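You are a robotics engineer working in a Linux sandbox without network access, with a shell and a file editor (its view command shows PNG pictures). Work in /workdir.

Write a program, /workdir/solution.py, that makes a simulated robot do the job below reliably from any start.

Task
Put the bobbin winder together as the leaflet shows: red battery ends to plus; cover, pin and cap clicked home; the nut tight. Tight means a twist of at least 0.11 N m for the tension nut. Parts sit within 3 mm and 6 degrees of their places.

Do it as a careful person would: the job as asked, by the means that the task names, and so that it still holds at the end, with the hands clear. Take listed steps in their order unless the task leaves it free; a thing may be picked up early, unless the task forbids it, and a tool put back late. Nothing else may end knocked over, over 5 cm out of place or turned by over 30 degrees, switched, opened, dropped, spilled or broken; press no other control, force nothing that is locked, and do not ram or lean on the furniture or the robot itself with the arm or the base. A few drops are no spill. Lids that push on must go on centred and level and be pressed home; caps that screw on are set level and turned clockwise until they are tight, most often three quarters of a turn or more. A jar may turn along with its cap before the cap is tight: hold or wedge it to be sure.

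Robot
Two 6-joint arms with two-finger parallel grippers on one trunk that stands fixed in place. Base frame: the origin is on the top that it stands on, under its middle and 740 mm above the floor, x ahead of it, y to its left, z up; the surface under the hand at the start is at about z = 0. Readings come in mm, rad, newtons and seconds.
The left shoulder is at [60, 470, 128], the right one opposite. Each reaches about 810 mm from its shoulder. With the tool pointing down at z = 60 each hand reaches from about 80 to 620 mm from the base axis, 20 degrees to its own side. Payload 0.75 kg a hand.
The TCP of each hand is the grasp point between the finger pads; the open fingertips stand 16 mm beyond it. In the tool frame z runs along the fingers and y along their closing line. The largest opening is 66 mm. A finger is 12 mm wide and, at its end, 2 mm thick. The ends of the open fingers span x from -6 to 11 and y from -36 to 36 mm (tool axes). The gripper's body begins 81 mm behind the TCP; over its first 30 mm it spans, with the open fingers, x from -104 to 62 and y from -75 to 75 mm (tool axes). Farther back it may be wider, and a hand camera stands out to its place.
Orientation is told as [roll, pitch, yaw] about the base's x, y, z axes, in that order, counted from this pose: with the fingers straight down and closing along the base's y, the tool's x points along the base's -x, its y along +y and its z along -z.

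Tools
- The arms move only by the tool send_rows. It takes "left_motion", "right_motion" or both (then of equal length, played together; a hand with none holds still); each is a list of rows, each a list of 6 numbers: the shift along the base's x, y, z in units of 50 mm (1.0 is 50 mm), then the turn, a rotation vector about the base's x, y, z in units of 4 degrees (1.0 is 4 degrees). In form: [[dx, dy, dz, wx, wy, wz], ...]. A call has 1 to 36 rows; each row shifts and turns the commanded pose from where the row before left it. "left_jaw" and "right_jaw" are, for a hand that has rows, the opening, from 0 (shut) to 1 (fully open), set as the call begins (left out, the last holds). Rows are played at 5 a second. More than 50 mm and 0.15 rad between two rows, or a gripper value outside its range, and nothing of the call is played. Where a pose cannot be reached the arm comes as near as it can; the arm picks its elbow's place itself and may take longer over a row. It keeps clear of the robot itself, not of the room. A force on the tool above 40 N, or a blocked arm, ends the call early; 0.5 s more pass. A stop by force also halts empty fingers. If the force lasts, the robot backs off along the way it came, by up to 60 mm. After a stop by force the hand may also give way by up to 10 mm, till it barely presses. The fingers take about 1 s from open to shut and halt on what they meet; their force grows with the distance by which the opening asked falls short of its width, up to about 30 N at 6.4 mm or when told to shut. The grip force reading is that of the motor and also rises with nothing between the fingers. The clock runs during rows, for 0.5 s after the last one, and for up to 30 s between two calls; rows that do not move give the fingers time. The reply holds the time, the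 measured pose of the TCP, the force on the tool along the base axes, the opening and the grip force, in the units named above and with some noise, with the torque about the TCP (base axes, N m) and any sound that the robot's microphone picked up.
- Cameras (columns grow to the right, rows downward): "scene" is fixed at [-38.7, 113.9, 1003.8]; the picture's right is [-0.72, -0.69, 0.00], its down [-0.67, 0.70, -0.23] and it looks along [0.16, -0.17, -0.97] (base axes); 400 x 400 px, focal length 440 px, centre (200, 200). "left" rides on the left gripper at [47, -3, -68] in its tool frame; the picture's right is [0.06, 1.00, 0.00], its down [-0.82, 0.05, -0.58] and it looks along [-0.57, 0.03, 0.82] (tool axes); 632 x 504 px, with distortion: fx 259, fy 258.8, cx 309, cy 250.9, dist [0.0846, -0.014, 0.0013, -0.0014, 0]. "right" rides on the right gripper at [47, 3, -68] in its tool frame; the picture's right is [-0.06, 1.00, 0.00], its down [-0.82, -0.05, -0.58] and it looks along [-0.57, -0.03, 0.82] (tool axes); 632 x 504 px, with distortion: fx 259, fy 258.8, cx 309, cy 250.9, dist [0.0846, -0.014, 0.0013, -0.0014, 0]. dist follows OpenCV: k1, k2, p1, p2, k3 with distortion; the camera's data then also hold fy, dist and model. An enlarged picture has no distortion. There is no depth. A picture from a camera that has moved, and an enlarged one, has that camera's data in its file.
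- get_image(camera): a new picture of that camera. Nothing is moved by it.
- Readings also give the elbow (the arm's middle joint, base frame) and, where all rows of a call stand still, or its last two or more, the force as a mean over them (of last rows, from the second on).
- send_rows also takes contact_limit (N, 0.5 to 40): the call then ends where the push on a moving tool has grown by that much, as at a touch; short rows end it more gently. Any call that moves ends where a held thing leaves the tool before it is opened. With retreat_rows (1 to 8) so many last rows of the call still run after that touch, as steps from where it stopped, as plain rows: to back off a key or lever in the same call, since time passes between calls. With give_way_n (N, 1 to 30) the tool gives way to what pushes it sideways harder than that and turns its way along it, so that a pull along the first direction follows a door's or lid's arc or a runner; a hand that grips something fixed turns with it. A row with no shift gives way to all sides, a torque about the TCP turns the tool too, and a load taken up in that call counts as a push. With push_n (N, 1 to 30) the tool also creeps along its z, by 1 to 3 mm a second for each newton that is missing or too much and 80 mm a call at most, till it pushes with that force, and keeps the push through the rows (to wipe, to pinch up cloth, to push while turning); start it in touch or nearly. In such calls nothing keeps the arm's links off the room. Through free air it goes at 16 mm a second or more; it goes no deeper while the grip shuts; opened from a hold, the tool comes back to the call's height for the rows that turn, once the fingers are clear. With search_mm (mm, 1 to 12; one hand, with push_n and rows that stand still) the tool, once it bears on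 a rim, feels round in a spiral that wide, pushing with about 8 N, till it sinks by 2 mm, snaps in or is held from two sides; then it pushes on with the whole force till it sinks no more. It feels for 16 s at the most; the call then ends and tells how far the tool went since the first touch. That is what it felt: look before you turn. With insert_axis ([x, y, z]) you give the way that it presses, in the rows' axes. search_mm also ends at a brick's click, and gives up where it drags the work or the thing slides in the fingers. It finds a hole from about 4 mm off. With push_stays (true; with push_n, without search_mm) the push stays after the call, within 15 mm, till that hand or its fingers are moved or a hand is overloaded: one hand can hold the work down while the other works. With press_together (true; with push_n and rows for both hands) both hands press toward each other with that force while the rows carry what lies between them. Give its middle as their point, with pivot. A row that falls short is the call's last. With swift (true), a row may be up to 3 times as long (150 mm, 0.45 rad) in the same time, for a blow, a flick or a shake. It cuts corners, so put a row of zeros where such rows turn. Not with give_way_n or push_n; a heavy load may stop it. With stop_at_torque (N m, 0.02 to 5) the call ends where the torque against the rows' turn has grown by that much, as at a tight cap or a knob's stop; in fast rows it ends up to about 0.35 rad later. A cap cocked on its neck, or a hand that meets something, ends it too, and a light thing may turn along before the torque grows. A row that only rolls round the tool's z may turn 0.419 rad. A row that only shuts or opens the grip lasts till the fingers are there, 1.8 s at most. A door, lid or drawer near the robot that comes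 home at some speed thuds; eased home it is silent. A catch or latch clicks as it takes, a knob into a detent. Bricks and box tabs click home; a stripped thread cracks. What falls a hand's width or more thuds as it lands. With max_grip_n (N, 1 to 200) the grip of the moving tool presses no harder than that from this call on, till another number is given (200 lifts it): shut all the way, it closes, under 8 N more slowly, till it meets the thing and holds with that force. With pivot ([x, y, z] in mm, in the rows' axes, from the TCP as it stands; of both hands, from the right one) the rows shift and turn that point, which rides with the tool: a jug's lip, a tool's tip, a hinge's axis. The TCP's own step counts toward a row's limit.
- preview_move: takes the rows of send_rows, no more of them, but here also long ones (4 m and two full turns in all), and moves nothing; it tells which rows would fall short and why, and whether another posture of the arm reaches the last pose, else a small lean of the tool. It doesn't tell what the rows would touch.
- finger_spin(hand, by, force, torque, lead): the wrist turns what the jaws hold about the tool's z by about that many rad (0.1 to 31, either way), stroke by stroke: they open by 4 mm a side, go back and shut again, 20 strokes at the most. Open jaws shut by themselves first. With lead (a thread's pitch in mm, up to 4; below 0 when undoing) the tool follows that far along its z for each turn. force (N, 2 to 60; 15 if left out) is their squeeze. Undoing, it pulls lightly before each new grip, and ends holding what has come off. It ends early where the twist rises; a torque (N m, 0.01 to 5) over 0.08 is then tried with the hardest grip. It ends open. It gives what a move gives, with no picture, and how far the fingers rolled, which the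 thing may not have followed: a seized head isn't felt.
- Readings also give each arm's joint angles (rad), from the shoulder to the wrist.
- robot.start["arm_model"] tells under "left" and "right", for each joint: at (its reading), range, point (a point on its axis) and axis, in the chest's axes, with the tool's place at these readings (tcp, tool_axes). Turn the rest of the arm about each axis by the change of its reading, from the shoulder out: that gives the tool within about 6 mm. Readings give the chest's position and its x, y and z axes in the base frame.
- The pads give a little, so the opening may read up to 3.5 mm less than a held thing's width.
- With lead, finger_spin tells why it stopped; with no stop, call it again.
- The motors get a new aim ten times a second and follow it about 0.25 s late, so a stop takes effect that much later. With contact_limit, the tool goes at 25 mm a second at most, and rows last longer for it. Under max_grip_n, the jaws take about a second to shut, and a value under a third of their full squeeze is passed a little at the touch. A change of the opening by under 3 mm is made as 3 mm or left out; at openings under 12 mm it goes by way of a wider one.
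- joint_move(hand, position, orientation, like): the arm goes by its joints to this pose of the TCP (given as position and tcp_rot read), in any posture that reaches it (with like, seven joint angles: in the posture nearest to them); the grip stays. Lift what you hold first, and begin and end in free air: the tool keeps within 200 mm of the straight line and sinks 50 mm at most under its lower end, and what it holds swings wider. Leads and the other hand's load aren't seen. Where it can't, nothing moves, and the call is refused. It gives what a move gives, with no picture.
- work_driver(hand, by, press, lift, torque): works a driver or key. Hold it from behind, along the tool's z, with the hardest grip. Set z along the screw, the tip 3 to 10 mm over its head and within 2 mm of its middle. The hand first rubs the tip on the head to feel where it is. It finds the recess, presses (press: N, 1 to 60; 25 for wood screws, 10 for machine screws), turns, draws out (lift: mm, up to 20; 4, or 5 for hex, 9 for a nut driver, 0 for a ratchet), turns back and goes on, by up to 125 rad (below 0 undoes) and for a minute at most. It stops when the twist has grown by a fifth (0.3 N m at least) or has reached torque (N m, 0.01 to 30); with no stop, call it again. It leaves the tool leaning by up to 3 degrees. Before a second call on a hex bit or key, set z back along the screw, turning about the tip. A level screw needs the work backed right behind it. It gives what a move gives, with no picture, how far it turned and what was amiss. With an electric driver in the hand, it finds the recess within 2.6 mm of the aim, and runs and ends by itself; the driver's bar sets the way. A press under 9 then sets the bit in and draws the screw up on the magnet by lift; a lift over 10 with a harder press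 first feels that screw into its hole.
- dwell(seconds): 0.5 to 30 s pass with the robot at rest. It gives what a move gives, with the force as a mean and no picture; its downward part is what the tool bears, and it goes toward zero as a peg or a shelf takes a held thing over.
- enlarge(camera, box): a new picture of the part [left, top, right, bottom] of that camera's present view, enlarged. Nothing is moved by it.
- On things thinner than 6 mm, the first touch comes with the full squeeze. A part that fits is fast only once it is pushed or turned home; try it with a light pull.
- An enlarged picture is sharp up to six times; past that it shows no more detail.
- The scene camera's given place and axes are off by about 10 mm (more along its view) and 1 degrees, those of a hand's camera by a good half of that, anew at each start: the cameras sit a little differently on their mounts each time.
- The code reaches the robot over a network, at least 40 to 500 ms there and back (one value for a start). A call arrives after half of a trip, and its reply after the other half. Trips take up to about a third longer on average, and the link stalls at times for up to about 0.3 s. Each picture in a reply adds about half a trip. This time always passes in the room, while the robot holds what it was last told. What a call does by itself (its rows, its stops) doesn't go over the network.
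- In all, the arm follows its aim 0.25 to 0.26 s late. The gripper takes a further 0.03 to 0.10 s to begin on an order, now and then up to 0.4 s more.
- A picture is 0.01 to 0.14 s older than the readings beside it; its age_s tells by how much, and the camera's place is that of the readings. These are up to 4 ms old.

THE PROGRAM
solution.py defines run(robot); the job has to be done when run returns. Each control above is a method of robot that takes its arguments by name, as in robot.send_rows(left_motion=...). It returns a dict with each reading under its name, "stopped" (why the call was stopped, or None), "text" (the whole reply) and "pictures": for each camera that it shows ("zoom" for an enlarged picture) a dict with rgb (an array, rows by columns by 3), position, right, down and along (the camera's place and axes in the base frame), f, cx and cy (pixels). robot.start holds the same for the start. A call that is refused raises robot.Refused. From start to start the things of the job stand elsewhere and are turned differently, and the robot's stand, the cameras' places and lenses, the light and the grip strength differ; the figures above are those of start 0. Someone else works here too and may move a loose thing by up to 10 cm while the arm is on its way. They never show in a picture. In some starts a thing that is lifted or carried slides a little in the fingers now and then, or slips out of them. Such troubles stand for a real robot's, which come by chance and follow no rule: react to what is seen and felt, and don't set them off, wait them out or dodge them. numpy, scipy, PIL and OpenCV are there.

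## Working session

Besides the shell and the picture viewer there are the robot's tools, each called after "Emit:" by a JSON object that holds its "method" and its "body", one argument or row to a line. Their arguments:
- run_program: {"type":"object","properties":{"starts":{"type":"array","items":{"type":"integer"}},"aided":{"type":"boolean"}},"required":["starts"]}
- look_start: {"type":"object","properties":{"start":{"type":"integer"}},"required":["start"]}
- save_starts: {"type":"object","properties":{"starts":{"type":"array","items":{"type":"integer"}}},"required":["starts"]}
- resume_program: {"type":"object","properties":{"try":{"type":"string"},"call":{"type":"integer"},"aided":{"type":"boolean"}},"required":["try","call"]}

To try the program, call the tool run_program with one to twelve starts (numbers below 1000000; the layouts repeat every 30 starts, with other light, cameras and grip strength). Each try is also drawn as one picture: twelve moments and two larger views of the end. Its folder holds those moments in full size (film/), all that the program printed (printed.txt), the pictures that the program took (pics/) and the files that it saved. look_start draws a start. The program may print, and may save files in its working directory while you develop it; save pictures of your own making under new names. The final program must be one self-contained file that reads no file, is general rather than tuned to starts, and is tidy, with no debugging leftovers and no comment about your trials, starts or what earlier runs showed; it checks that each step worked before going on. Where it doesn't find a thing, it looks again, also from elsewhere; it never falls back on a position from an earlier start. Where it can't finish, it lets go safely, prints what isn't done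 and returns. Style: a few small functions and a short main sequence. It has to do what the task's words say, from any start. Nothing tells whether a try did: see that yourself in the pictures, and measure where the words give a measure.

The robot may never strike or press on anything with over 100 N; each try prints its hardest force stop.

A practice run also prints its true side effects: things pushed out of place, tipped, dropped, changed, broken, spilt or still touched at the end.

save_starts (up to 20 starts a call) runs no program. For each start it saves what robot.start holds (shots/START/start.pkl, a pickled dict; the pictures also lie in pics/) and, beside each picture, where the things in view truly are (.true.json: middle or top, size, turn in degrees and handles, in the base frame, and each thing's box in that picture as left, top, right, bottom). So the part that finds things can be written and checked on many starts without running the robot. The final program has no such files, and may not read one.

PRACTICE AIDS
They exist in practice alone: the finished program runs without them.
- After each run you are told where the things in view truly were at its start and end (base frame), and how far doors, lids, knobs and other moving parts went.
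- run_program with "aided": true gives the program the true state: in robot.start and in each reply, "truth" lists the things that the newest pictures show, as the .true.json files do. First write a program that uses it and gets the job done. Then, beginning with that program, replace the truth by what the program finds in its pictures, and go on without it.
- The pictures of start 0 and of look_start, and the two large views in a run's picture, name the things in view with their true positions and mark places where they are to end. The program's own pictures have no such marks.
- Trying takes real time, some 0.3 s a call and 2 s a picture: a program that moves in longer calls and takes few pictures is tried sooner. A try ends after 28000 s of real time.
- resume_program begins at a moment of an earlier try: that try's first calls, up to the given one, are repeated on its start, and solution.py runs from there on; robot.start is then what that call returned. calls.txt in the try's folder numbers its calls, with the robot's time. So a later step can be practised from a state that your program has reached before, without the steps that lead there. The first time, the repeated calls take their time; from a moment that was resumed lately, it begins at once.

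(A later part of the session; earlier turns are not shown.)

```bash
cd /workdir; cat src/60_look.py
```

```text
# ---------------------------------------------------------------- measuring what is about where it should be

def snap(bench, camera, thing, around=None):
    """A picture for measuring thing, which knows what may hide it."""
    view = camera.picture(around)
    view.screens += [(FRAME, np.eye(4))] + [(other.model, other.pose) for other in bench.standing(thing)]
    view.screens += [(hand_model(round(arm.width)), arm.pose) for arm in bench.arms if arm is not camera]
    view.screens += [(arm.held.model, arm.pose @ arm.grip) for arm in bench.arms if arm.held not in (None, thing)]
    return view


def surroundings(thing, pose, margin):
    return np.vstack([apply(pose, thing.corners) + margin * way for way in np.r_[np.eye(3)[:2], -np.eye(3)[:2]]])


def looseness(thing):
    """How far a lying part may be from a guess; the cap and the nut may lean on a rim or a peg."""
    rise, tilt = {"cap": (4, 0.25), "nut": (0.3, 0.1)}.get(thing.name, (0.15, 0.001))
    return 3, 3, rise, tilt, tilt, 0.001 if thing.symmetry == "round" else 0.1


def locate(view, thing, guesses, doubt, reaches, pull):
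    """The best fit of a part; the long cover also fits when slid along itself, so its ends are sought as well."""
    pose, quality = best_fit(view, thing.model, guesses, doubt, reaches, pull)
    if thing.symmetry == "half" and thing.seat is None:
        slid = candidates(view, thing.model, [pose], np.outer(span(80, 1), pose[:3, 0]), 3)
        return best_fit(view, thing.model, [pose, *slid], doubt, reaches, 0.001)
    return pose, quality


def measure(bench, camera, thing, reach=18, enough=0.33):
    """Measures a part that should lie within reach of its noted pose; tells if it is there."""
    reach += 14 * (thing.symmetry == "half" and thing.seat is None)
    view = snap(bench, camera, thing, surroundings(thing, thing.pose, reach))
    guesses = [thing.pose, *candidates(view, thing.model, [thing.pose], square(reach, 1), 2)]
    pose, quality = locate(view, thing, guesses, looseness(thing), (8, 5, 3, 2), 0.005)
    if quality > enough:
        thing.pose = pose
    return quality > enough


def measure_held(bench, arm):
    """Measures how the held part sits between the fingers, where it may have slid down."""
    thing = arm.held
    view = snap(bench, arm, thing, surroundings(thing, arm.pose @ arm.grip, 9))
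    slides = [*np.outer(sorted(span(5, 1.25), key=abs), view.eye[:3, 1]), *np.outer((3, 6, 9), (0, 0, -1))]
    doubt = *[0.7 if thing.name == "spring" else 2] * 3, 0.01, 0.01 if thing.corners.max() < 24 else 0.04, 0.005
    guesses = [shift(*slide) @ arm.pose @ arm.grip for slide in slides]
    pose, quality = locate(view, thing, guesses, doubt, (7, 5, 3, 2), 0.007)
    if quality > 0.3:
        arm.grip = inv(arm.pose) @ pose
    return quality > 0.3


def measure_body(bench, arm, point):
    """Measures the body, most closely around that point of it; it must be about where it was noted."""
    body, doubt = bench.body, (4, 4, 1.5, 0.004, 0.004, 0.03)
    views = [snap(bench, arm, body), snap(bench, arm, body, apply(body.pose, point) + grid((-45, 45), (-45, 45), [0]))]
    guesses = candidates(views[0], body.model, [body.pose @ turn(z=a) for a in span(0.06, 0.06)], square(60, 3), 3)
    guess = best_fit(views[0], body.model, [body.pose, *guesses], doubt, (8, 5, 3))[0]
    pose, quality, _ = fit(views, body.model, guess, doubt, (5, 3, 2, 2))
    if quality < 0.55 or norm(apply(pose - body.pose, point)) > 12:
        raise bench.lose(body, "is not where it was")
    bench.put(body, pose)


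def measure_post(bench, arm, spot, height):
    """Notes how far the top of the post at that spot of the body lies from its due place, as a pin may lean."""
    (radius, bevel, play), top = POSTS[spot], bench.body.pose @ shift(*spot, height)
    model = [bore(radius, -bevel, "metal"), bore(radius - bevel, 0, "metal")]
    post = bench.things["pin" if spot == SOCKET else "body"]
    view = snap(bench, arm, post, top[:3, 3] + grid((-20, 20), (-20, 20), [0]))
    guesses = [top @ shift(*bench.leans.get(spot, ())), *candidates(view, model, [top], square(play, 0.4), 10, 1.2)]
    pose, quality = best_fit(view, model, guesses, (1, 1, 0.1, 0.01, 0.01, 0.001), (4, 3, 2), 0.02)
    lean = (inv(top) @ pose)[:2, 3]
    if quality > 0.45 and share_shown(view, model, pose) > 0.6 and norm(lean) < 1.25 * play:
        bench.leans[spot] = lean


# ---------------------------------------------------------------- searching

def viewpoint(bench, arm, point, yaw, height):
    """A pose near that height, and that yaw from the arm's heading, from which the camera sees point; or None."""
    cloud, heading = bench.cloud(), np.arctan2(*np.subtract(point[1::-1], arm.shoulder[1::-1]))
    for ahead, turned, lean in sorted(itertools.product((0, 40, -40, 80, 130), (0, 0.4, -0.4), (0, 0.25, 0.5)),
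                                      key=lambda o: abs(o[0]) / 100 + abs(o[1]) + 2 * o[2]):
        pose = shift(*point[:2]) @ turn(z=heading + yaw + turned) @ turn(y=-lean) @ shift(15 - ahead, 0, height) @ DOWN
        if arm.solve(pose, 1) is not None and bench.clearance(arm, pose, cloud, OPEN) > 25:
            return pose
    return None


def lookouts(bench, wary):
    """The cameras to search with in turn: the fixed one first, or last if wary, and the hands' at several places."""
    park_both(bench)
    if not wary:
        yield bench.scene
    for arm, spots in ((bench.right, ((200, -170), (150, -100), (380, -300), (330, -30))),
                       (bench.left, ((220, 190), (330, 30), (150, 100), (380, 280)))):
        for spot, yaw in zip(spots, (0, 1.4, -0.8, -0.8) if arm is bench.right else (0, 0.8, -1.4, 0.8)):
            spot = spot + min(bench.variety, 3) * bench.random.uniform(-20, 20, 2)
            pose = viewpoint(bench, arm, spot, yaw, 180)
            if pose is not None:
                travel(bench, arm, pose, None if arm.held else OPEN)
                yield arm
        park(bench, arm)
    yield bench.scene


def search_large(bench, camera, things):
    """Searches a whole picture for the body, the tray or the leaflet; the last two face the robot."""
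    view = snap(bench, camera, None)
    for thing in things:
        rough = [box("grey", (0, 0, 6), (280, 260, 12))] if thing is bench.tray else thing.model[:4]
        yaws = range(0, 360, 6) if thing is bench.body else range(-130, -49, 4)
        guesses = candidates(view, rough, [shift(330) @ turn(z=a * DEG) for a in yaws], square(330, 8), 8)
        if guesses := [guess for guess in guesses if view.shows(apply(guess, thing.cloud[::20])).mean() > 0.4]:
            reaches = np.maximum(np.array([15, 9, 5, 2]) * view.scale(guesses[0][:3, 3]), (6, 4, 3, 2))
            pose, quality = best_fit(view, thing.model, guesses, (20, 20, 5, 0.02, 0.02, 0.1), reaches)
            if quality > 0.48:
                bench.put(thing, levelled(pose))


def attitudes(thing):
    """The ways in which a loose part may lie on a level floor."""
    if thing.symmetry != "round":
        return [turn(z=a * DEG) for a in (range(0, 180, 6) if thing.symmetry == "half" else range(0, 360, 12))]
    leaning = [turn(z=a * DEG) @ shift(z=7) @ turn(y=20 * DEG) for a in range(0, 360, 60)]
    return [np.eye(4), *(leaning if thing.name == "cap" else ())]


def plausible(view, thing, pose, cloud):
    """Whether a part may lie at pose: well in view, inside no other thing, and unlike the bare table in looks."""
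    def colours(points):
        return view.sample(view.project(apply(pose, points))[None])[0]

    around = apply(inv(pose), cloud[distance(cloud, pose[:3, 3]) < norm(thing.corners, axis=1).max()])
    if any((piece.gap(around) < -2.5).any() for piece in thing.model) or share_shown(view, thing.model, pose) < 0.7:
        return False
    if thing.name == "cover":
        rows = outline(view, thing.model, pose)
        inner, outer = (np.log(colours(rows[:, :3] + k * rows[:, 3:6]) + 12) @ TINTS["teal"] for k in (-6, 6))
        return np.median(inner) > np.percentile(outer, 70) + 0.06
    inner, outer = (colours(thing.cloud * (k, k, 1)).min(1) for k in (1, 1.8))
    return thing.model[0].colour != "metal" or np.percentile(inner, 90) > 1.15 * np.median(outer)


def spot_parts(bench, view, things, middle):
    """The pose, the quality of the fit and the thing for what looks like one of the things in a patch of the table."""
    cloud = bench.cloud()
    for thing in things:
        shifts = square(93, 1.5 if thing.width < 13 else 3)
        shifts[:, 2] = bench.floor(middle + shifts)
        guesses = candidates(view, thing.model, [shift(*middle) @ pose for pose in attitudes(thing)], shifts, 12)
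        for guess in itertools.islice((guess for guess in guesses if plausible(view, thing, guess, cloud)), 4):
            closer = candidates(view, thing.model, [guess], square(10, 1), 1)
            pose, quality = best_fit(view, thing.model, [guess, *closer], looseness(thing), (5, 3, 2))
            if plausible(view, thing, pose, cloud):
                yield pose, quality, thing


def search_small(bench, camera, things):
    """Searches the tray's places and then the table, patch by patch, and takes a closer look at the likeliest spots."""
    def confirm(thing, pose, enough=0.47):
        if thing.pose is None and pose is not None and camera.sees(pose[:3, 3]):
            thing.pose = pose
            if not measure(bench, camera, thing, 5, enough):
                thing.pose = None

    def promise(pose, quality, thing):
        ways = [norm((pose - near)[:2, 3]) for near in [bench.tray.pose, *thing.missed]]
        return quality - max(0, min(ways) - 150) / 1200 - 0.2 * sum(way < 8 for way in ways[1:])

    for thing in things:
        if thing.name in TRAY_PLACES:
            confirm(thing, bench.tray.pose @ shift(*TRAY_PLACES[thing.name]))
        if thing.name == "pin":
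            confirm(thing, bench.things["spool"].pose)
    things, found = [thing for thing in things if thing.pose is None], []
    for middle in grid(np.arange(20, 600, 180), np.arange(-420, 320, 180), [0]) if things else ():
        if camera.sees(middle + square(50, 50)):
            view = snap(bench, camera, None, middle + grid((-120, 120), (-120, 120), (0, 20)))
            found += spot_parts(bench, view, things, middle)
    for pose, quality, thing in sorted(found, key=lambda entry: -promise(*entry)):
        enough = (0.55 if thing.model[0].colour == "metal" else 0.47) - 0.02 * min(bench.variety, 4)
        taken = any(part.pose is not None and norm(part.pose[:2, 3] - pose[:2, 3]) < 15 for part in bench.parts)
        if promise(pose, quality, thing) > enough - 0.1 and quality > enough - 0.04 and not taken:
            confirm(thing, pose, enough)


def search(bench, things):
    """Looks with one camera after another for those of the things whose place is not known."""
    def lost():
        return [thing for thing in things if thing.pose is None]

    if lost():
        for camera in lookouts(bench, any(len(thing.missed) % 3 == 2 for thing in lost())):
            (search_large if things[0].symmetry is None else search_small)(bench, camera, lost())
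            if not lost():
                break
        park_both(bench)


def require(things):
    if lost := [thing.name for thing in things if thing.pose is None]:
        raise Setback("not found: " + ", ".join(lost))


# ---------------------------------------------------------------- calibrating

def calibrate_camera(arm):
    """Finds the camera's true place on the hand from the open fingers."""
    fingers = finger_model(arm.width)
    views = [arm.picture(), arm.picture(apply(arm.pose, grid((-20, 20), (-55, 55), (-5, 20))))]
    for view in views:
        view.eye, view.screens = arm.told_mount, []
    shifts = grid(span(14, 1), span(12, 1), span(18, 2))
    guess = shift(*shifts[sweep(views[0], fingers, np.eye(4), shifts, 1).argmax()])
    pose, quality, _ = fit(views, fingers, guess, (3, 3, 4, 0.006, 0.006, 0.006))
    arm.mount = inv(pose) @ arm.told_mount
    return quality > 0.5


def calibrate_joints(bench):
    """Fits the arms' joint errors and the places of body and tray to all sightings; returns the misfit."""
    arms, marks = bench.arms, list({sighting[2]: 0 for sighting in bench.sightings})
    doubt = np.tile([0.03, 0.02, 0.02, 0.05, 0.04, 0.05, 0.7, 0.7, 0.7, 0.005, 0.005, 0.005], 2)

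    def misses(x):
        for arm, errors in zip(arms, np.split(x[:24] * doubt, 2)):
            arm.errors = errors
        for mark, (a, b, yaw) in zip(marks, x[24:].reshape(-1, 3)):
            mark.pose = shift(a, b) @ turn(z=yaw / 100)
        return np.concatenate([x[:24]] + [weight @ change(np.eye(4), inv(arm.true_pose(q) @ seen) @ mark.pose)
                                          for arm, q, mark, seen, weight in bench.sightings])

    start = np.r_[np.r_[arms[0].errors, arms[1].errors] / doubt,
                  np.ravel([(*mark.pose[:2, 3], yaw_of(mark.pose) * 100) for mark in marks])]
    return np.abs(misses(least_squares(misses, start, loss="soft_l1", f_scale=2, max_nfev=15).x)).max()


def sight(bench, arm, mark):
    """Looks for the body or the tray about where it should be, and calibrates on it if it shows well."""
    view, doubt = snap(bench, arm, mark), (20, 20, 20, 0.1, 0.1, 0.1)
    known = sum(sighting[0] is arm for sighting in bench.sightings) > 1
    poses = [mark.pose @ turn(z=a * DEG) for a in span(3 if known else 12, 3)]
    guesses = candidates(view, mark.model, poses, square(45 if known else 72, 3), 4)
    guess = best_fit(view, mark.model, guesses, doubt, (12, 8, 5, 3))[0]
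    pose, quality, information = fit([view], mark.model, guess, doubt, (4, 2, 2))
    if quality > 0.55:
        spread = inv(information) + np.diag(np.repeat([0.4, 0.002], 3) ** 2)
        seen = arm.mount @ inv(view.eye) @ pose
        bench.sightings.append((arm, view.joints, mark, seen, inv(np.linalg.cholesky(spread))))
        calibrate_joints(bench)
    return quality > 0.55


def study(bench, arm, mark, yaws):
    """Calibrates the arm on views of the body or the tray from several sides; returns how many served."""
    served = 0
    for yaw, height in zip(yaws, itertools.cycle((150, 190))):
        pose = viewpoint(bench, arm, mark.pose[:3, 3], yaw, height)
        if pose is not None:
            travel(bench, arm, pose)
            served += sight(bench, arm, mark)
    return served


def calibrate_arms(bench):
    """Tells if the arms' sightings agree; they do not where something was moved meanwhile."""
    left, right, body, tray = bench.left, bench.right, bench.body, bench.tray
    bench.sightings, left.errors, right.errors = [], np.zeros(12), np.zeros(12)
    body.pose = tray.pose = None
    search(bench, [body, tray, bench.leaflet])
    if body.pose is None or tray.pose is None:
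        return False
    enough = study(bench, left, body, (0, -1.2, 1.2, 2, -2)) > 2 and study(bench, left, tray, (0, 0.8)) > 0
    park(bench, left)
    enough = enough and study(bench, right, tray, (0, -1.2, 1.2, -0.5, 2, -2)) > 2
    park(bench, right)
    return enough and calibrate_joints(bench) < 8


def calibrate_scene(bench):
    """Corrects the fixed camera's pose by the tray, which the hands have measured."""
    tray = bench.tray
    view = snap(bench, bench.scene, tray, surroundings(tray, tray.pose, 50))
    guesses = candidates(view, tray.model, [tray.pose @ turn(z=a * DEG) for a in span(3, 1.5)], square(60, 2), 3)
    pose, quality = best_fit(view, tray.model, guesses, (20, 20, 15, 0.02, 0.02, 0.05), (8, 5, 3, 2))
    if quality > 0.5:
        bench.scene.plain.eye = tray.pose @ inv(pose) @ view.eye


def survey(bench):
    """Calibrates cameras and arms, and finds everything."""
    for arm in bench.right, bench.left:
        park(bench, arm)
        arm.rest(2, OPEN)
        if not calibrate_camera(arm):
            arm.move(shift(-60, -60 * arm.side) @ arm.pose @ turn(z=0.6))
            calibrate_camera(arm)
    if not any(calibrate_arms(bench) for _ in range(4)):
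        raise Setback("the arms could not be calibrated")
    calibrate_scene(bench)
    bench.body.pose = bench.leaflet.pose = None
    search(bench, [bench.body, bench.leaflet])
    require([bench.leaflet])
```

```bash
cd /workdir; cat src/70_plan.py src/90_main.py
```

```text
# ---------------------------------------------------------------- choosing grips

# approach and hold are the tool's poses in the thing's frame before and after the fingers close.
Plan = namedtuple("Plan", "cost arm approach opening hold fitting")


def likenesses(thing, pose):
    """The poses in which the thing looks the same as at pose."""
    if thing.symmetry == "roll":
        return [pose @ shift(z=7) @ turn(x=a) @ shift(z=-7) for a in span(41 * DEG, 5 * DEG)]
    return [pose @ turn(z=a * DEG) for a in range(0, 360, 15 if thing.symmetry == "round" else 180)]


def holds(thing, deepest, fitting):
    """The ways to grip a thing, as poses of the tool in its frame, each with its drawback; the best come first."""
    screwed = fitting and thing.name in SCREWED
    steepest = 0 if screwed else 48 if fitting else 62
    pitches = [0] + [side * pitch for pitch in (10, 20, 30, 40, 48, 55, 62) if pitch <= steepest for side in (1, -1)]
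    offsets = (0, 25, -25, 50, -50) if thing.symmetry == "half" else (0,)
    yaws = (0,) if thing.symmetry != "roll" else (0, 180) if fitting else (0, 180, 90, 270)
    bites = [(0, thing.bite, min(thing.depth, deepest), yaw) for yaw in yaws]
    # As a last resort upright walls are gripped just under their top, which keeps the hand higher.
    bites += [(8, thing.height - 2, 3.5, yaw) for yaw in yaws[2:] or yaws if not fitting and thing.height > 10]
    found = []
    for pitch, along, (drawback, bite, room, yaw) in itertools.product(np.radians(pitches), offsets, bites):
        # A pitched fingertip dips with one corner; where the floor is near, the thing is gripped closer to that corner.
        inset = min(5, 0.55 * room / max(abs(np.sin(pitch)), 0.01))
        depth = (room - inset * abs(np.sin(pitch))) / np.cos(pitch)
        if pitch == 0 or min(inset, depth) > (1.7 if fitting else 1):
            hold = shift(along, 0, bite) @ turn(z=yaw * DEG) @ turn(y=-pitch) @ DOWN
            hold = hold @ shift(0 if screwed else -PAD_X - np.sign(pitch) * (5 - inset), 0, depth - TIP_Z)
            found.append((drawback + 5 * abs(pitch) + abs(along) / 20 + 5 - inset + 10 * max(0, 1.7 - depth), hold))
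    return sorted(found, key=lambda pair: pair[0])


def posture_cost(arm, pose, rise):
    """How awkward the arm's posture is at pose; infinite where it cannot come down to it from rise above."""
    q = arm.solve(pose, 1)
    if q is None or arm.solve(shift(z=rise) @ pose, 1) is None:
        return np.inf
    return 3 * np.arccos(min(1, -pose[2, 2])) + 0.05 * q[5] ** 2 + 2 * max(0, 1.1 - q[2])


def crowding_cost(bench, arm, pose, cloud, opening, rise):
    """How tight the room is for the open hand on its way down to pose; infinite where it would touch something."""
    tips = apply(pose, fingertips(opening))
    floor = bench.floor(tips)
    if (tips[:, 2] < floor - (9 if arm.held else 1.1)).any():
        return np.inf
    cloud = cloud[(cloud[:, 2] > max(tips[:, 2].min(), floor.min()) + 0.2) | (distance(cloud[:, :2], tips[0, :2]) > 90)]
    gaps = []
    for height in 0, rise / 2, rise:
        gaps.append(bench.clearance(arm, shift(z=height) @ pose, cloud, opening))
        if gaps[-1] < (0.3 if arm.held else 1.5):
            return np.inf
    return 12 / gaps[0]


def best_pose(bench, arm, poses, cloud, opening, rise):
    """The least cost of working at any of these tool poses, and its index."""
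    best = np.inf, 0
    costs = [posture_cost(arm, pose, rise) for pose in poses] + bench.variety * bench.random.random(len(poses))
    for cost, index in sorted(zip(costs, itertools.count())):
        if cost + 0.6 < best[0]:
            best = min(best, (cost + crowding_cost(bench, arm, poses[index], cloud, opening, rise), index))
    return best


def best_likeness(bench, arm, thing, hold, poses, rise):
    """The least cost of a hold on the thing at any of these poses, and the pose that has it."""
    if not poses:
        return 0, None
    cloud = bench.cloud(thing)
    cloud = cloud[distance(cloud, poses[0][:3, 3]) < 330]
    cost, index = best_pose(bench, arm, [pose @ hold for pose in poses], cloud, thing.width_in(hold) + ROOM, rise)
    return cost, poses[index]


def swivels(thing, hold):
    """How the closing fingers may have to turn the thing into a hold, with the drawback and the opening this needs."""
    yield 0, np.eye(4), thing.width_in(hold) + ROOM
    pivot = shift(apply(hold, (PAD_X, 0, TIP_Z))[0], 0, thing.bite)
    for yaw, roll in itertools.product((0, 15, -15, 30, -30, 42, -42), (0, 8, -8)) if thing.symmetry == "half" else ():
        if yaw or roll:
            swivel = pivot @ turn(z=yaw * DEG) @ turn(x=roll * DEG) @ inv(pivot)
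            yield 4 + abs(yaw) / 5 + abs(roll) / 4, swivel, thing.width + ROOM + 2 + 0.6 * abs(yaw)


def plan_grip(bench, arm, thing, places, rise, fitting=False):
    """The best way to take the thing and bring it to one of places."""
    best, cloud = Plan(np.inf, arm, None, None, None, fitting), bench.cloud(thing)
    cloud, bite = cloud[distance(cloud, thing.pose[:3, 3]) < 330], apply(thing.pose, [(0, 0, thing.bite)])
    looks = likenesses(thing, thing.pose)
    deepest = min(bite[0, 2] - bench.floor(bite)[0], np.inf if fitting else thing.bite + 1)
    for drawback, hold in holds(thing, deepest, fitting):
        for extra, swivel, opening in swivels(thing, hold):
            if drawback + extra < best.cost - 1 and not (fitting and extra):
                poses = [look @ swivel @ hold for look in looks]
                cost, index = best_pose(bench, arm, poses, cloud, opening, thing.height + 15)
                cost += drawback + extra
                if cost < best.cost:
                    cost += best_likeness(bench, arm, thing, hold, places, rise)[0]
                if cost < best.cost:
                    best = Plan(cost, arm, inv(thing.pose) @ poses[index], opening, hold, fitting)
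    return best


def free_spots(bench, thing):
    """Level places with room for the thing, each with its drawback; the best come first.

    They lie in the strip between the arms, or on the left arm's side for a thing that is being put aside.
    """
    spots = grid(np.arange(170, 440, 12.0), span(108, 12) + 220 * thing.aside, [0])
    spots[:, 2] = bench.floor(spots)
    cloud, (length, breadth) = bench.cloud(thing), np.abs(thing.corners[:, :2]).max(0)
    rim, ranked = grid((-length - 4, length + 4), (-breadth - 4, breadth + 4), [0]), []
    for spot in spots[(spots[:, 2] < DECK) | (thing.name == "cover")]:
        around = cloud[(cloud[:, 2] > spot[2] + 0.5) & (distance(cloud, spot) < length + 90)]
        ways = [(spot - arm.shoulder)[:2] * (1, -arm.side) for arm in bench.arms[:2 - thing.aside]]
        awkward = sum(max(0, norm(way) - 520) / 25 + max(0, np.arctan2(way[1], way[0]) / DEG - 70) / 2 for way in ways)
        for yaw in [0] if thing.symmetry == "round" else np.arange(6) * 30 * DEG:
            pose = shift(*spot) @ turn(z=yaw)
            near = apply(inv(pose), around)
            beside = np.hypot(np.maximum(np.abs(near[:, 0]) - length + breadth, 0), near[:, 1]) - breadth
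            free = (beside - 0.3 * np.minimum(near[:, 2], 60)).min(initial=20)
            if free > 2 and (bench.floor(apply(pose, rim)) == spot[2]).all():
                ranked.append((20 / free + awkward + 4 * (spot[2] == DECK), pose))
    return sorted(ranked, key=lambda pair: pair[0])


def poses_at(thing, spot):
    return likenesses(thing, spot) + (likenesses(thing, spot @ turn(z=np.pi)) if thing.symmetry == "roll" else [])


def relay_places(bench, thing):
    """Places from which the left arm can take the thing well, each with its drawback; the best come first."""
    hold = holds(thing, thing.bite, False)[0][1]
    for cost, spot in free_spots(bench, thing)[:150:3]:
        places = poses_at(thing, spot)
        if (cost := cost + 2 * best_likeness(bench, bench.left, thing, hold, places, 30)[0]) < np.inf:
            yield cost, places


def cheapest(options):
    """The best of the first few (cost, option) that can be done at all, or None."""
    feasible = itertools.islice((pair for pair in options if pair[0] < np.inf), 6)
    return min(feasible, key=lambda pair: pair[0], default=(0, None))[1]


def plan_relay(bench, thing):
    """The best way for either arm to take the thing to where the left one can take it well, or None."""
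    arms = [arm for arm in bench.arms if plan_grip(bench, arm, thing, None, 0).cost < np.inf]
    plans = ((cost, plan_grip(bench, arm, thing, places, 30))
             for cost, places in relay_places(bench, thing) for arm in arms)
    return cheapest((cost + plan.cost, plan) for cost, plan in plans) if arms else None


def obstacle(bench, thing):
    """A loose part that keeps the thing from being relayed, or None."""
    poses = {part: part.pose for part in bench.loose()
             if part.pose is not None and part.name not in (thing.name, "pin")}
    try:
        for part in sorted(poses, key=lambda part: distance(apply(part.pose, part.cloud), thing.pose[:3, 3]).min()):
            part.pose = None
            if plan_relay(bench, thing):
                return part
        return None
    finally:
        for part, pose in poses.items():
            part.pose = pose


def seats(bench, part):
    return likenesses(part, bench.body.pose @ shift(*SEATS[part.name][0]))


def plan_fit(bench, part):
    return plan_grip(bench, bench.left, part, seats(bench, part), SEATS[part.name][1] + 15, True)


def within_reach(bench, part):
    """Whether the left arm can work well at the part's seat."""
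    places, rise = seats(bench, part), SEATS[part.name][1] + 15
    return any(drawback + best_likeness(bench, bench.left, part, hold, places, rise)[0] < 9
               for drawback, hold in holds(part, part.depth, True))


# ---------------------------------------------------------------- the job

def back_off(bench):
    """Lifts the hands clear."""
    for arm in bench.arms:
        if arm.held:
            check_grip(bench, arm)
        if arm.pose[2, 3] < SAFE_HEIGHT - 15:
            arm.rise(SAFE_HEIGHT - arm.pose[2, 3])


def take_stock(bench):
    """Searches for what is lost; where a part keeps being missed, the body's place is in doubt too."""
    back_off(bench)
    if any(part.pose is None and len(part.missed) > 1 for part in bench.loose()):
        bench.put(bench.body, None)
    search(bench, [bench.body])
    require([bench.body])
    search(bench, bench.loose())
    bench.shaken, bench.leans = False, {}


def advance(bench, part):
    """Takes the next step toward fitting the part."""
    holder, nut = next((arm for arm in bench.arms if arm.held), None), bench.things["nut"]
    if not holder and part.pose is None:
        # It may have been mistaken for another part, so all are looked for anew.
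        for other in bench.loose():
            other.pose = None
        require([part])
    if holder and holder.tries:
        fit_part(bench, holder)
    elif holder:
        put_down(bench, holder)
    elif nut.seat is None and not (within_reach(bench, part) and within_reach(bench, nut)):
        drag_body(bench, bench.left)
    elif (plan := plan_fit(bench, part)).cost < 8 + 3 * bench.variety:
        take(bench, part, plan)
    else:
        bench.variety += 0.5
        take_for_relay(bench, part)


def install(bench, part):
    """Works on the part till it is fitted, trying things a little differently after each setback."""
    bench.variety = 0
    bench.shaken |= part.pose is None
    while part.seat is None:
        if bench.variety > 10:
            raise Setback(f"the {part.name} could not be fitted")
        try:
            if bench.shaken or bench.body.pose is None:
                take_stock(bench)
            else:
                advance(bench, part)
        except Setback as setback:
            print(f"Trying again: {setback}.")
            bench.variety, bench.shaken = bench.variety + 1, True


def clear_hands(bench):
    """Parks the arms; what is still held is put down, if need be on the table under the parked hand."""
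    with suppress(Setback):
        back_off(bench)
    for arm in bench.arms:
        with suppress(Setback):
            if arm.held:
                put_down(bench, arm)
        with suppress(Setback):
            park(bench, arm)
            if arm.held:
                height = apply(arm.pose @ arm.grip, arm.held.corners)[:, 2].min()
                arm.lower(shift(z=-height) @ arm.pose, arm.grip[:3, 3], (12, 4, 1, -2, -5), 3, 4)
                let_go(arm, 120)


def run(robot):
    bench = Bench(robot)
    try:
        survey(bench)
        for part in bench.parts:
            install(bench, part)
        print("The bobbin winder is put together.")
    except Setback as setback:
        print(f"Stopped: {setback}. Not fitted:", ", ".join(part.name for part in bench.parts if part.seat is None))
    finally:
        clear_hands(bench)
```

```bash
cd /workdir; cat src/80_handle.py; cat src/dev_common.py src/dev_full.py src/dev_t5.py
```

```text
# ---------------------------------------------------------------- taking and setting down

SAFE_HEIGHT, TIGHT = 205, 0.11
# How often a part is offered to its seat before it is gripped anew; a disc soon tilts, and the pin is hard to put down.
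TRIES = {"first disc": 1, "second disc": 1, "pin": 4}
# Where to try next, along the tool's x and y, when a part lands on the rim of its seat.
PROBES = 1.3 * np.array([(0, 0), (-1, 0), (1, 0), (0, -1), (0, 1), (-2, 0), (2, 0), (-1, -1), (1, 1), (1, -1), (-1, 1)])


def gripped(arm):
    return -4.5 < arm.width - arm.held.width_in(inv(arm.grip)) < 2.5


def let_go(arm, rise):
    thing, arm.held = arm.held, None
    thing.pose = arm.pose @ arm.grip
    opening = max(thing.width_in(inv(arm.grip)), arm.width) + ROOM
    for _ in range(3):
        with suppress(Setback):
            arm.rest(5, opening)
            break
    arm.rise(rise)


def look_again(bench, arm, thing):
    """Makes sure of a part's place just before the grip; a pin that stands in the spool is known by the spool."""
    spool, noted = bench.things["spool"], thing.pose
    nested = thing.name == "pin" and spool.pose is not None and norm((spool.pose - noted)[:2, 3]) < 8
    mark = spool if nested else thing
    if not measure(bench, arm, mark):
        raise bench.lose(mark, "is not where it was")
    thing.pose = shift(*(mark.pose - thing.pose)[:3, 3]) @ thing.pose
    if norm((thing.pose - noted)[:2, 3]) > 10:
        raise Setback(f"the {thing.name} has moved")


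def take(bench, thing, plan):
    """Picks the thing up as planned."""
    cost, arm, approach, opening, hold, fitting = plan
    if cost == np.inf:
        raise Setback(f"no grip on the {thing.name}")
    park(bench, bench.left if arm is bench.right else bench.right)
    clear = thing.height - thing.bite + thing.depth + 3
    travel(bench, arm, shift(z=clear + 14) @ thing.pose @ approach, min(OPEN, opening + 16))
    look_again(bench, arm, thing)
    goal = thing.pose @ approach
    arm.move(shift(z=clear + 9) @ goal, opening=opening)
    arm.settle(shift(z=clear + 9) @ goal, (0, 0, TIP_Z), 1.2)
    on_floor = apply(goal, fingertips(0))[:, 2].min() < bench.floor(goal[None, :3, 3])[0] + 1.5
    arm.lower(goal, (0, 0, TIP_Z), (clear + 1, 2, 0, -1.5, -3, -4.5)[:6 if on_floor else 3], clear, 3.5)
    arm.rest(6, 0, max_grip_n=thing.squeeze)
    miss = change(arm.pose, goal)[:3] @ arm.pose[:3, :3]
    arm.held, arm.grip = thing, shift(miss[0], 0, miss[2]) @ inv(hold)
    arm.tries = TRIES.get(thing.name, 2) if fitting else 0
    if not gripped(arm):
        let_go(arm, clear + 15)
        raise bench.lose(thing, "was not caught")
    arm.rise(70 if thing.name == "pin" else 30)


def carry(bench, arm, places, rise):
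    """Brings the held part to rise above the best of places and measures it in the hand; returns that place."""
    cost, place = best_likeness(bench, arm, arm.held, inv(arm.grip), places, rise)
    if cost == np.inf:
        raise Setback(f"the {arm.held.name} cannot be brought there as it is held")
    hovers = [shift(z=rise + extra) @ place @ inv(arm.grip) for extra in (25, 12, 0)]
    travel(bench, arm, next(pose for pose in hovers if arm.solve(pose, 0.5) is not None))
    if not (gripped(arm) and measure_held(bench, arm)) and arm.tries:
        raise Setback(f"the {arm.held.name} sits badly in the hand")
    return place


def insert(bench, arm, place, lead, high, low=-7):
    """Lowers the held part past the rim, lead above place, till it stops less than high above place, or reaches low."""
    def height():
        return (arm.pose @ arm.grip - place)[2, 3]

    at_rim, at_seat = lead + np.array([4, 0.5, -0.8, -2, -3.3, -5]), [10, 7, 4, 1.5, -1, -3, -5, -7]
    stops = np.r_[at_rim, np.arange(lead - 8, 12, -7), at_seat]
    stops = np.r_[stops[stops > low], low]
    forces = np.where((stops > lead - 9) & (arm.held.name != "pin"), 3.8, 7)
    for probe in 0.7 * PROBES[:, ::-1] if arm.held.name == "cover" else PROBES:
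        tip, tool = arm.grip[:3, 3], place @ inv(arm.grip)
        goal = shift(*apply(turn(z=yaw_of(tool)), (*probe, 0))) @ tool
        arm.move(shift(z=lead + 11) @ goal, 4)
        arm.settle(shift(z=lead + 11) @ goal, tip)
        borne = arm.lower(goal, tip, stops, lead + 3, forces)
        if high <= height() < lead - 12:
            # Well past the rim and yet too high: the part may have slid down in the fingers.
            measure_held(bench, arm)
        if height() < high:
            return borne or low > 0 or height() > low + 2.3
        arm.rise(lead + 8 - height())
        arm.anchor()
        if arm.held.symmetry == "roll":
            # A battery that meets a contact with one end turns in the fingers.
            measure_held(bench, arm)
    return False


def set_down(bench, arm):
    """Sets the held part down where the left arm can take it well."""
    thing = arm.held
    places = cheapest((cost + best_likeness(bench, arm, thing, inv(arm.grip), places, 30)[0], places)
                      for cost, places in relay_places(bench, thing))
    thing.aside = False
    if not places:
        raise Setback(f"no room to set the {thing.name} down")
    place = carry(bench, arm, places, 15)
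    arm.move(shift(z=20) @ place @ inv(arm.grip))
    arm.lower(place @ inv(arm.grip), arm.grip[:3, 3], (12, 4, *np.arange(1, -8, -1.5)), 3, 4)
    let_go(arm, thing.height + 20)
    thing.pose = levelled(thing.pose, place[2, 3])


def stand_in_spool(bench, arm):
    """The pin would hardly stand by itself, so it is put down in the spool."""
    pin, spool = arm.held, bench.things["spool"]
    require([spool])
    place = inv(spool.pose) @ carry(bench, arm, likenesses(pin, spool.pose), 72)
    arm.move(shift(z=72) @ spool.pose @ place @ inv(arm.grip))
    if not measure(bench, arm, spool, 10):
        raise bench.lose(spool, "is not where it was")
    if not insert(bench, arm, spool.pose @ place, spool.height, 20, 2):
        raise Setback("the pin does not go into the spool")
    let_go(arm, 40)
    pin.pose = spool.pose


def put_down(bench, arm):
    (stand_in_spool if arm.held.name == "pin" else set_down)(bench, arm)


def take_for_relay(bench, thing):
    """Picks the thing up to bring it nearer, or else a part that is in its way."""
    spool = bench.things["spool"]
    if thing.name == "pin" and any(plan_grip(bench, arm, thing, None, 0).cost < np.inf for arm in bench.arms):
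        require([spool])
        plans = [plan_grip(bench, arm, thing, likenesses(thing, spool.pose), 72) for arm in bench.arms]
        plan = min(plans, key=lambda plan: plan.cost)
        ready = max(plan_fit(bench, spool).cost, plan.cost) < 6 + 2 * bench.variety
        return take(bench, thing, plan) if ready else take_for_relay(bench, spool)
    if plan := plan_relay(bench, thing):
        return take(bench, thing, plan)
    if other := obstacle(bench, thing):
        for other.aside in True, False:
            if plan := plan_relay(bench, other):
                return take(bench, other, plan)
    raise bench.lose(thing, "cannot be gripped where it seems to be")


# ---------------------------------------------------------------- fitting

def tighten(arm):
    """Turns the held nut on in small steps till it is well past tight or the fingers slip; tells if it is tight."""
    torques = []
    while len(torques) < 40 and not (len(torques) > 5 and np.mean(torques[-6:]) > TIGHT + 0.08):
        arm.roll(arm.aim[5] + 0.035)
        torques.append(arm.torque)
    return np.mean(torques[-6 if len(torques) < 40 else -16:]) > TIGHT + 0.03


def screw(arm):
    """Runs the held nut down stroke by stroke and tightens it."""
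    def regrip(angle):
        arm.send([arm.aim] * 4, arm.held.width + 7)
        arm.roll(angle)
        arm.send([arm.aim] * 5, 0, max_grip_n=200)

    for _ in range(14):
        if not arm.roll(2.9, stop_at_torque=0.08):
            arm.rest()
            regrip(min(arm.aim[5], 1))
            if tighten(arm):
                return
        regrip(-2.9)
    raise Setback("the nut does not get tight")


def press_on_top(arm, part, place):
    """Presses the part with the shut fingertips, as near to its middle as the arm reaches."""
    tips = PAD_X, 0, TIP_Z
    along = apply(inv(place) @ arm.pose, tips)[0]
    spots = apply(place, [(share * along, 0, part.height) for share in (0, 0.5, 1)])
    goals = [shift(*spot - apply(arm.pose, tips)) @ arm.pose for spot in spots]
    goal = next((goal for goal in goals if arm.solve(goal, 0.5) is not None), goals[-1])
    arm.move(shift(z=14) @ goal, opening=0)
    arm.settle(shift(z=14) @ goal, tips)
    arm.lower(goal, tips, (9, 6, 3, 0, -3), 8)
    arm.press(goal, tips, 30)
    arm.rise(25)


def click_home(arm, place):
    """Presses the held part till it clicks; where the fingers slide on it, their tips press on its top."""
    part = arm.held
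    arm.rest(5, 0, max_grip_n=200)
    arm.press(place @ inv(arm.grip), arm.grip[:3, 3], 26)
    if not arm.heard and part.name != "cap":
        let_go(arm, part.height - part.bite + part.depth + 20)
        press_on_top(arm, part, place)
    if not arm.heard:
        raise Setback(f"the {part.name} did not click")


def take_aim(bench, arm, seat):
    """Measures where the held part has to go; over a post the hand first steps aside to let the camera see its top."""
    (point, lead, _), body = SEATS[arm.held.name], bench.body
    hover, threaded = shift(z=lead + 16) @ body.pose @ seat @ inv(arm.grip), point[2] > DECK
    aside = shift(*apply(turn(z=yaw_of(hover)), (-8 - arm.held.corners[:, 0].max(), 0, 0))) @ hover
    roomy = threaded and arm.solve(aside, 0.5) is not None and bench.clearance(arm, aside, bench.cloud()) > 5
    arm.move(aside if roomy else hover)
    measure_body(bench, arm, point)
    if threaded:
        measure_post(bench, arm, point[:2], point[2] + lead)
    return body.pose @ shift(*bench.leans.get(point[:2], ())) @ seat


def check_seat(bench, arm, part):
    """Looks whether the part is in its seat; the body may have slid while the part was fastened."""
    if part.name in SCREWED or not measure(bench, arm, part, 4, 0.2):
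        measure_body(bench, arm, part.seat[:3, 3])
        if not measure(bench, arm, part, 4, 0.2):
            part.seat = None
            raise bench.lose(part, "is not in its seat")


def fit_part(bench, arm):
    """Brings the held part to its seat, lowers it there and fastens it."""
    part = arm.held
    _, lead, high = SEATS[part.name]
    try:
        seat = inv(bench.body.pose) @ carry(bench, arm, seats(bench, part), lead + 15)
    finally:
        arm.tries -= 1
    place, arm.heard = take_aim(bench, arm, seat), ""
    # The fingertips reach below the second disc, and must stop short of the first.
    low = max(1, 1.5 - apply(inv(arm.grip), (0, 0, TIP_Z))[2]) if part.name == "second disc" else -7
    if not insert(bench, arm, place, lead, high, low):
        raise Setback(f"the {part.name} does not go into its seat")
    try:
        if part.name in CLICKED:
            click_home(arm, place)
        if part.name in SCREWED:
            screw(arm)
        part.seat = seat
    finally:
        if arm.held:
            let_go(arm, lead + 25)
    part.pose = place
    check_seat(bench, arm, part)


def look_in_seat(bench, arm, part):
    """Looks whether a part that has left the fingers fell into its seat, where it may still need fastening."""
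    point, _, high = SEATS[part.name]
    measure_body(bench, arm, point)
    place = bench.body.pose @ shift(*point)
    view = snap(bench, arm, part, surroundings(part, place, 9))
    guesses = [shift(z=height) @ place for height in (0, -4, 4, 8)]
    pose, quality = best_fit(view, part.model, guesses, (0.7, 0.7, 3, 0.01, 0.01, 0.01), (5, 3, 2))
    if quality > 0.45 and -3.2 < (pose - place)[2, 3] < high + 2:
        part.pose, part.seat = pose, None if part.name in CLICKED + SCREWED else shift(*point)


def check_grip(bench, arm):
    """Opens a hand that has lost its part, as it may have shut on a post instead."""
    part = arm.held
    with suppress(Setback):
        arm.rest(4)
    if arm.width < part.width_in(inv(arm.grip)) - 4.5:
        point, lead, _ = SEATS[part.name]
        let_go(arm, max(0, point[2] + lead + 25 - (arm.pose @ arm.grip)[2, 3]))
        over_seat = bench.body.pose is not None and norm((part.pose - bench.body.pose @ shift(*point))[:2, 3]) < 40
        print(f"Trying again: {bench.lose(part, 'has slipped out')}.")
        if over_seat:
            look_in_seat(bench, arm, part)


def drag_body(bench, arm):
    """Pulls the body by its stud toward the middle of the arm's reach."""
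    body, fitted = bench.body, [part for part in bench.parts if part.seat is not None]
    cloud = bench.cloud(body, *fitted)
    home = np.arctan2(*np.subtract((220, 300), apply(body.pose, (*STUD, 0))[1::-1]))
    ways = [turn(z=home + a)[:3, 0] for a in (0, 0.4, -0.4, 0.8, -0.8)]
    way = max(ways, key=lambda way: min(20, body.model[0].gap(apply(inv(shift(*40 * way) @ body.pose), cloud)).min()))
    stack = [part.seat[2, 3] + part.height for part in fitted if SEATS[part.name][0][:2] == STUD]
    bite = (*STUD, max(stack, default=46) + 4)
    grips = [turn(z=home) @ turn(y=lean * DEG) @ turn(z=side * np.pi / 2) @ DOWN @ shift(-PAD_X, 0, -TIP_Z)
             for lean in (0, 8, 16, 24, -12) for side in (-1, 1)]
    poses = [shift(*apply(body.pose, bite)) @ grip for grip in grips]
    cost, best = best_pose(bench, arm, poses, bench.cloud(body), 30, 60)
    if cost == np.inf:
        raise Setback("the body is out of reach")
    travel(bench, arm, shift(*apply(body.pose, (*STUD, 105))) @ grips[best], 30)
    measure_body(bench, arm, (*STUD, DECK))
    goal = shift(*apply(body.pose, bite)) @ grips[best]
    arm.move(shift(z=95 - bite[2]) @ goal)
    arm.lower(goal, (0, 0, TIP_Z), (87 - bite[2], 5, 0), 86 - bite[2])
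    arm.rest(5, 0, max_grip_n=200)
    try:
        bench.variety += 1
        bench.put(body, None)
        arm.move(shift(*45 * way) @ arm.pose, 2.5)
    finally:
        arm.rest(2)
        arm.rest(5, 30)
        arm.rise(SAFE_HEIGHT - arm.pose[2, 3])


# ================================================================ dev only
import pickle, time, sys, traceback, collections, builtins
np.set_printoptions(precision=2, suppress=True, linewidth=200)
SHOT = [0]; NOW = [0]; CALLS = [0]
LOG = open('log.txt', 'w', buffering=1)
def print(*a, **k): k.pop('file', None); builtins.print(*a, **k, file=LOG)
say = builtins.print
def N(v): return '(' + ','.join(f'{x:.1f}'.replace('-0.0', '0').replace('.0', '') for x in v) + ')'
def pack(v): return dict(png=cv2.imencode('.png', v.raw)[1], focal=v.focal, centre=v.centre, dist=v.distortion, eye=v.eye, joints=getattr(v, 'joints', None), screens=[([(p.colour, p.corners) for p in m], pose) for m, pose in v.screens])
def overlay(view, items, label=''):
    im = np.ascontiguousarray(view.raw[..., ::-1]).copy()
    im = (255 * (im / 255.) ** .8).astype(np.uint8)
    for model, pose, col in items:
        rows = outline(view, model, pose, 5)
        P = apply(pose, rows[:, :3]); ok = view.shows(P)
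        for u in view.project(P[ok]): cv2.circle(im, tuple(np.round(u * 8).astype(int)), 5, col, -1, cv2.LINE_AA, 3)
    cv2.putText(im, label, (5, 18), 0, .55, (0, 255, 255), 1, cv2.LINE_AA)
    return im
_vi = View.__init__
def vi(self, picture): _vi(self, picture); self.raw = np.asarray(picture['rgb'])
View.__init__ = vi
FITS = []
_fit = fit
def fit(views, model, guess, doubt, *a, **k):
    r = _fit(views, model, guess, doubt, *a, **k); FITS.append((views, model, guess, r)); return r
_bf = best_fit
def best_fit(view, model, guesses, *a, **k):
    r = _bf(view, model, guesses, *a, **k); FITS.append(([view], model, guesses[0], (*r, None))); return r
def traced(name):
    f = globals()[name]
    def g(*a, **k):
        before = [x.pose for x in a if isinstance(x, Thing)] or [a[0].body.pose if isinstance(a[0], Bench) else None]; FITS.clear(); t = time.process_time()
        cam = [x for x in a if isinstance(x, Camera)]; cam = cam[0] if cam else a[0].scene; held = cam.held
        try: return f(*a, **k)
        finally: log_fit(a, before, cam, held)
    def log_fit(a, before, cam, held):
        if FITS:
            views, model, guess, (pose, q, H) = FITS[-1]
            th = [x for x in a if isinstance(x, Thing)]
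            th = th[0].name if th else held.name if name == 'measure_held' else ''
            if name in ('measure', 'measure_body'): guess = before[0]
            SHOT[0] += 1; d = change(np.eye(4), inv(guess) @ pose); d[3:] /= DEG
            print(f'  [{SHOT[0]:03d}] {name} {cam.name[0]} {th} q={q:.2f} s={share_shown(views[-1], model, pose):.1f} at {N(pose[:3, 3])} tilt {np.degrees(np.arccos(min(1, pose[2, 2]))):.1f} d={N(d)}')
            pickle.dump(dict(kind=name, thing=th, arm=cam.name, views=[pack(v) for v in views], guess=guess, pose=pose, q=q, tool=getattr(cam, 'pose', None), before=before, marks=[(t.name, t.pose) for t in a[0].things.values()] if isinstance(a[0], Bench) else None), open(f'f{SHOT[0]:03d}.pkl', 'wb'))
            cv2.imwrite(f'f{SHOT[0]:03d}.jpg', overlay(views[-1], [(model, pose, (255, 0, 255))], f'{SHOT[0]} {name} {th} {q:.2f}'))
    globals()[name] = g
for n in ('calibrate_camera', 'calibrate_scene', 'sight', 'measure', 'measure_held', 'measure_body', 'measure_post'): traced(n)
_snap = snap; TILE = [0]
def snap(bench, camera, thing, around=None):
    v = _snap(bench, camera, thing, around)
    if thing is None:
        TILE[0] += 1; pickle.dump(dict(view=pack(v), around=around, cam=camera.name, marks=[(t.name, t.pose) for t in bench.things.values()]), open(f't{TILE[0]:03d}.pkl', 'wb'))
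    return v
def noted(name, show=lambda a, r: ''):
    f = globals()[name]
    def g(*a, **k):
        r = f(*a, **k); print(f'{name}', *[x.name for x in a if isinstance(x, (Thing, Camera))], show(a, r), f't={NOW[0]:.0f} cpu={time.process_time():.0f} call={CALLS[0]}'); return r
    globals()[name] = g
def where(ths): return [(t.name, None if t.pose is None else t.pose[:3, 3].round().tolist()) for t in ths]
noted('search_large', lambda a, r: where(a[2])); noted('search_small', lambda a, r: where(a[2])); noted('calibrate_arms', lambda a, r: (r, round(calibrate_joints(a[0]), 1) if a[0].sightings else 0))
noted('set_down'); noted('drag_body'); noted('install'); noted('survey')
_take = take
def take(bench, thing, plan):
    if plan.approach is not None: print('take', 'fit' if plan.fitting else 'relay', plan.arm.name, thing.name, round(plan.cost, 1), 'lean', round(np.degrees(np.arccos(min(1, -(thing.pose @ plan.approach)[2, 2])))), f't={NOW[0]:.0f} cpu={time.process_time():.0f}')
    return _take(bench, thing, plan)
_read = Arm.read
def read(self, reply):
    _read(self, reply); NOW[0] = reply['time_s']
    extra = [l for l in reply.get('text', '').split('\n') if not l.startswith(('left', 'right', 'chest', 'time_s', 'stops so far')) or 'short' in l]
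    if extra and reply is not self.robot.start: print('    !', self.name[0], round(reply['time_s']), CALLS[0], extra)
Arm.read = read
NAMES = {'body': 'winder body', 'tray': 'tray', 'leaflet': 'leaflet', 'cover': 'cover', 'spool': 'thread', 'cap': 'cap', 'spring': 'spring', 'nut': 'nut', 'rest': 'rest', 'pin': 'pin', 'bobbin': 'large bobbin'}
def truth_of(robot, name, k=0):
    t = [t for t in robot.start.get('truth', []) if name in t['name']]
    return t[k] if len(t) > k else None
def compare(bench, robot):
    o = []
    for n, tn in NAMES.items():
        t, th = truth_of(robot, tn), bench.things[n]
        if th.pose is None: o.append(f'{n} LOST')
        elif t:
            d = apply(th.pose, (0, 0, th.height / 2)) - t['centre'] - (*(bench.tray.pose[:2, 3] - truth_of(robot, 'tray')['centre'][:2]), 0)
            if norm(d) > 9: o.append(f'{n} {d.round()}')
    return o
def state(bench):
    return dict(things={n: (t.pose, t.seat) for n, t in bench.things.items()}, eye=bench.scene.plain.eye, extra={k: v for k, v in vars(bench).items() if isinstance(v, (np.ndarray, int, float))},
                arms=[(a.errors, a.mount, a.told_mount, a.aim, a.joints, a.held and a.held.name, a.grip, a.tries) for a in (bench.left, bench.right)])
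def checkpoint(bench): pickle.dump(state(bench), open(f's{CALLS[0]:04d}.pkl', 'wb'))
def restore(bench, path):
    s = pickle.load(open(path, 'rb')); bench.scene.plain.eye = s['eye']; vars(bench).update(s['extra'])
    for n, (p, seat) in s['things'].items(): bench.things[n].pose, bench.things[n].seat = p, seat
    for a, v in zip((bench.left, bench.right), s['arms']):
        a.errors, a.mount, a.told_mount, a.aim, a.joints, h, a.grip, a.tries = v; a.held = h and bench.things[h]
def saving(name):
    f = globals()[name]
    def g(bench, *a, **k): checkpoint(bench); print(f'-- {name}', *[x.name for x in a if isinstance(x, Thing)], 'call', CALLS[0], f't={NOW[0]:.0f}'); return f(bench, *a, **k)
    globals()[name] = g
for n in ('advance',): saving(n)
_lower = Arm.lower
def lower(self, goal, point, *a, **k):
    log = []; mv = self.send
    def m(*b, **c): mv(*b, **c); log.append(np.r_[change(goal @ shift(*point), self.pose @ shift(*point))[:3], self.load])
    self.send = m
    try: r = _lower(self, goal, point, *a, **k)
    finally:
        del self.send
        print('    lower', self.name[0], ' '.join(f'({l[0]:.1f},{l[1]:.1f},{l[2]:.1f}|{l[3]:.0f})' for l in log))
    return r
Arm.lower = lower
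_press = Arm.press
def press(self, goal, point, *a, **k):
    mv = self.send
    def m(*b, **c): mv(*b, **c); print('    press', change(goal @ shift(*point), self.pose @ shift(*point))[:3], self.reply[self.name + '_force'])
    self.send = m
    try: return _press(self, goal, point, *a, **k)
    finally: del self.send
Arm.press = press
_roll = Arm.roll
def roll(self, angle, *a, **k):
    r = _roll(self, angle, *a, **k); print(f'    roll {self.joints[5]:.2f} z={(self.pose @ self.grip)[2, 3]:.1f} tq={self.torque:.2f} w={self.width}', r); return r
Arm.roll = roll
_gr = gripped
def gripped(arm):
    print('    width', arm.width, arm.held.width, arm.reply[arm.name + '_grip_force']); return _gr(arm)
_Si = Setback.__init__
SAID = []
def si(self, *a):
    _Si(self, *a); print('SETBACK', *a)
    if a not in SAID[-2:] and 'was stopped' not in a[0]: say(f'{NOW[0]:.0f}s c{CALLS[0]}', *a)
    SAID.append(a)
Setback.__init__ = si
LIMIT = [5400]; SPENT = collections.Counter(); COUNT = collections.Counter()
class Timed:
    def __init__(self, robot): self._r = robot; self.t0 = time.time()
    def __getattr__(self, n):
        f = getattr(self._r, n)
        if n in ('start', 'Refused'): return f
        def g(**k):
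            t = time.time(); CALLS[0] += 1
            if t - self.t0 > LIMIT[0]: raise TimeoutError
            try: return f(**k)
            finally: SPENT[n] += time.time() - t; COUNT[n] += 1
        return g
    def report(self): print('  real', round(time.time() - self.t0), 'cpu', round(time.process_time()), 'sim', NOW[0], {k: (COUNT[k], round(v)) for k, v in SPENT.items()})

_run = run
def run(robot):
    robot = Timed(robot)
    try: _run(robot)
    except Exception as e:
        print(traceback.format_exc()); say('failed', repr(e))
    robot.report()

def set_down(bench, arm): raise Setback('no room (forced)')
def run(robot):
    robot = Timed(robot)
    robot.start = dict(robot.start, pictures={c: robot.get_image(camera=c)['pictures'][c] for c in ('scene', 'left', 'right')})
    bench = Bench(robot)
    restore(bench, '/workdir/runs/033_start77/s0100.pkl')
    try: clear_hands(bench)
    except Exception as e:
        print(traceback.format_exc()); say('failed', repr(e))
    robot.report()
```

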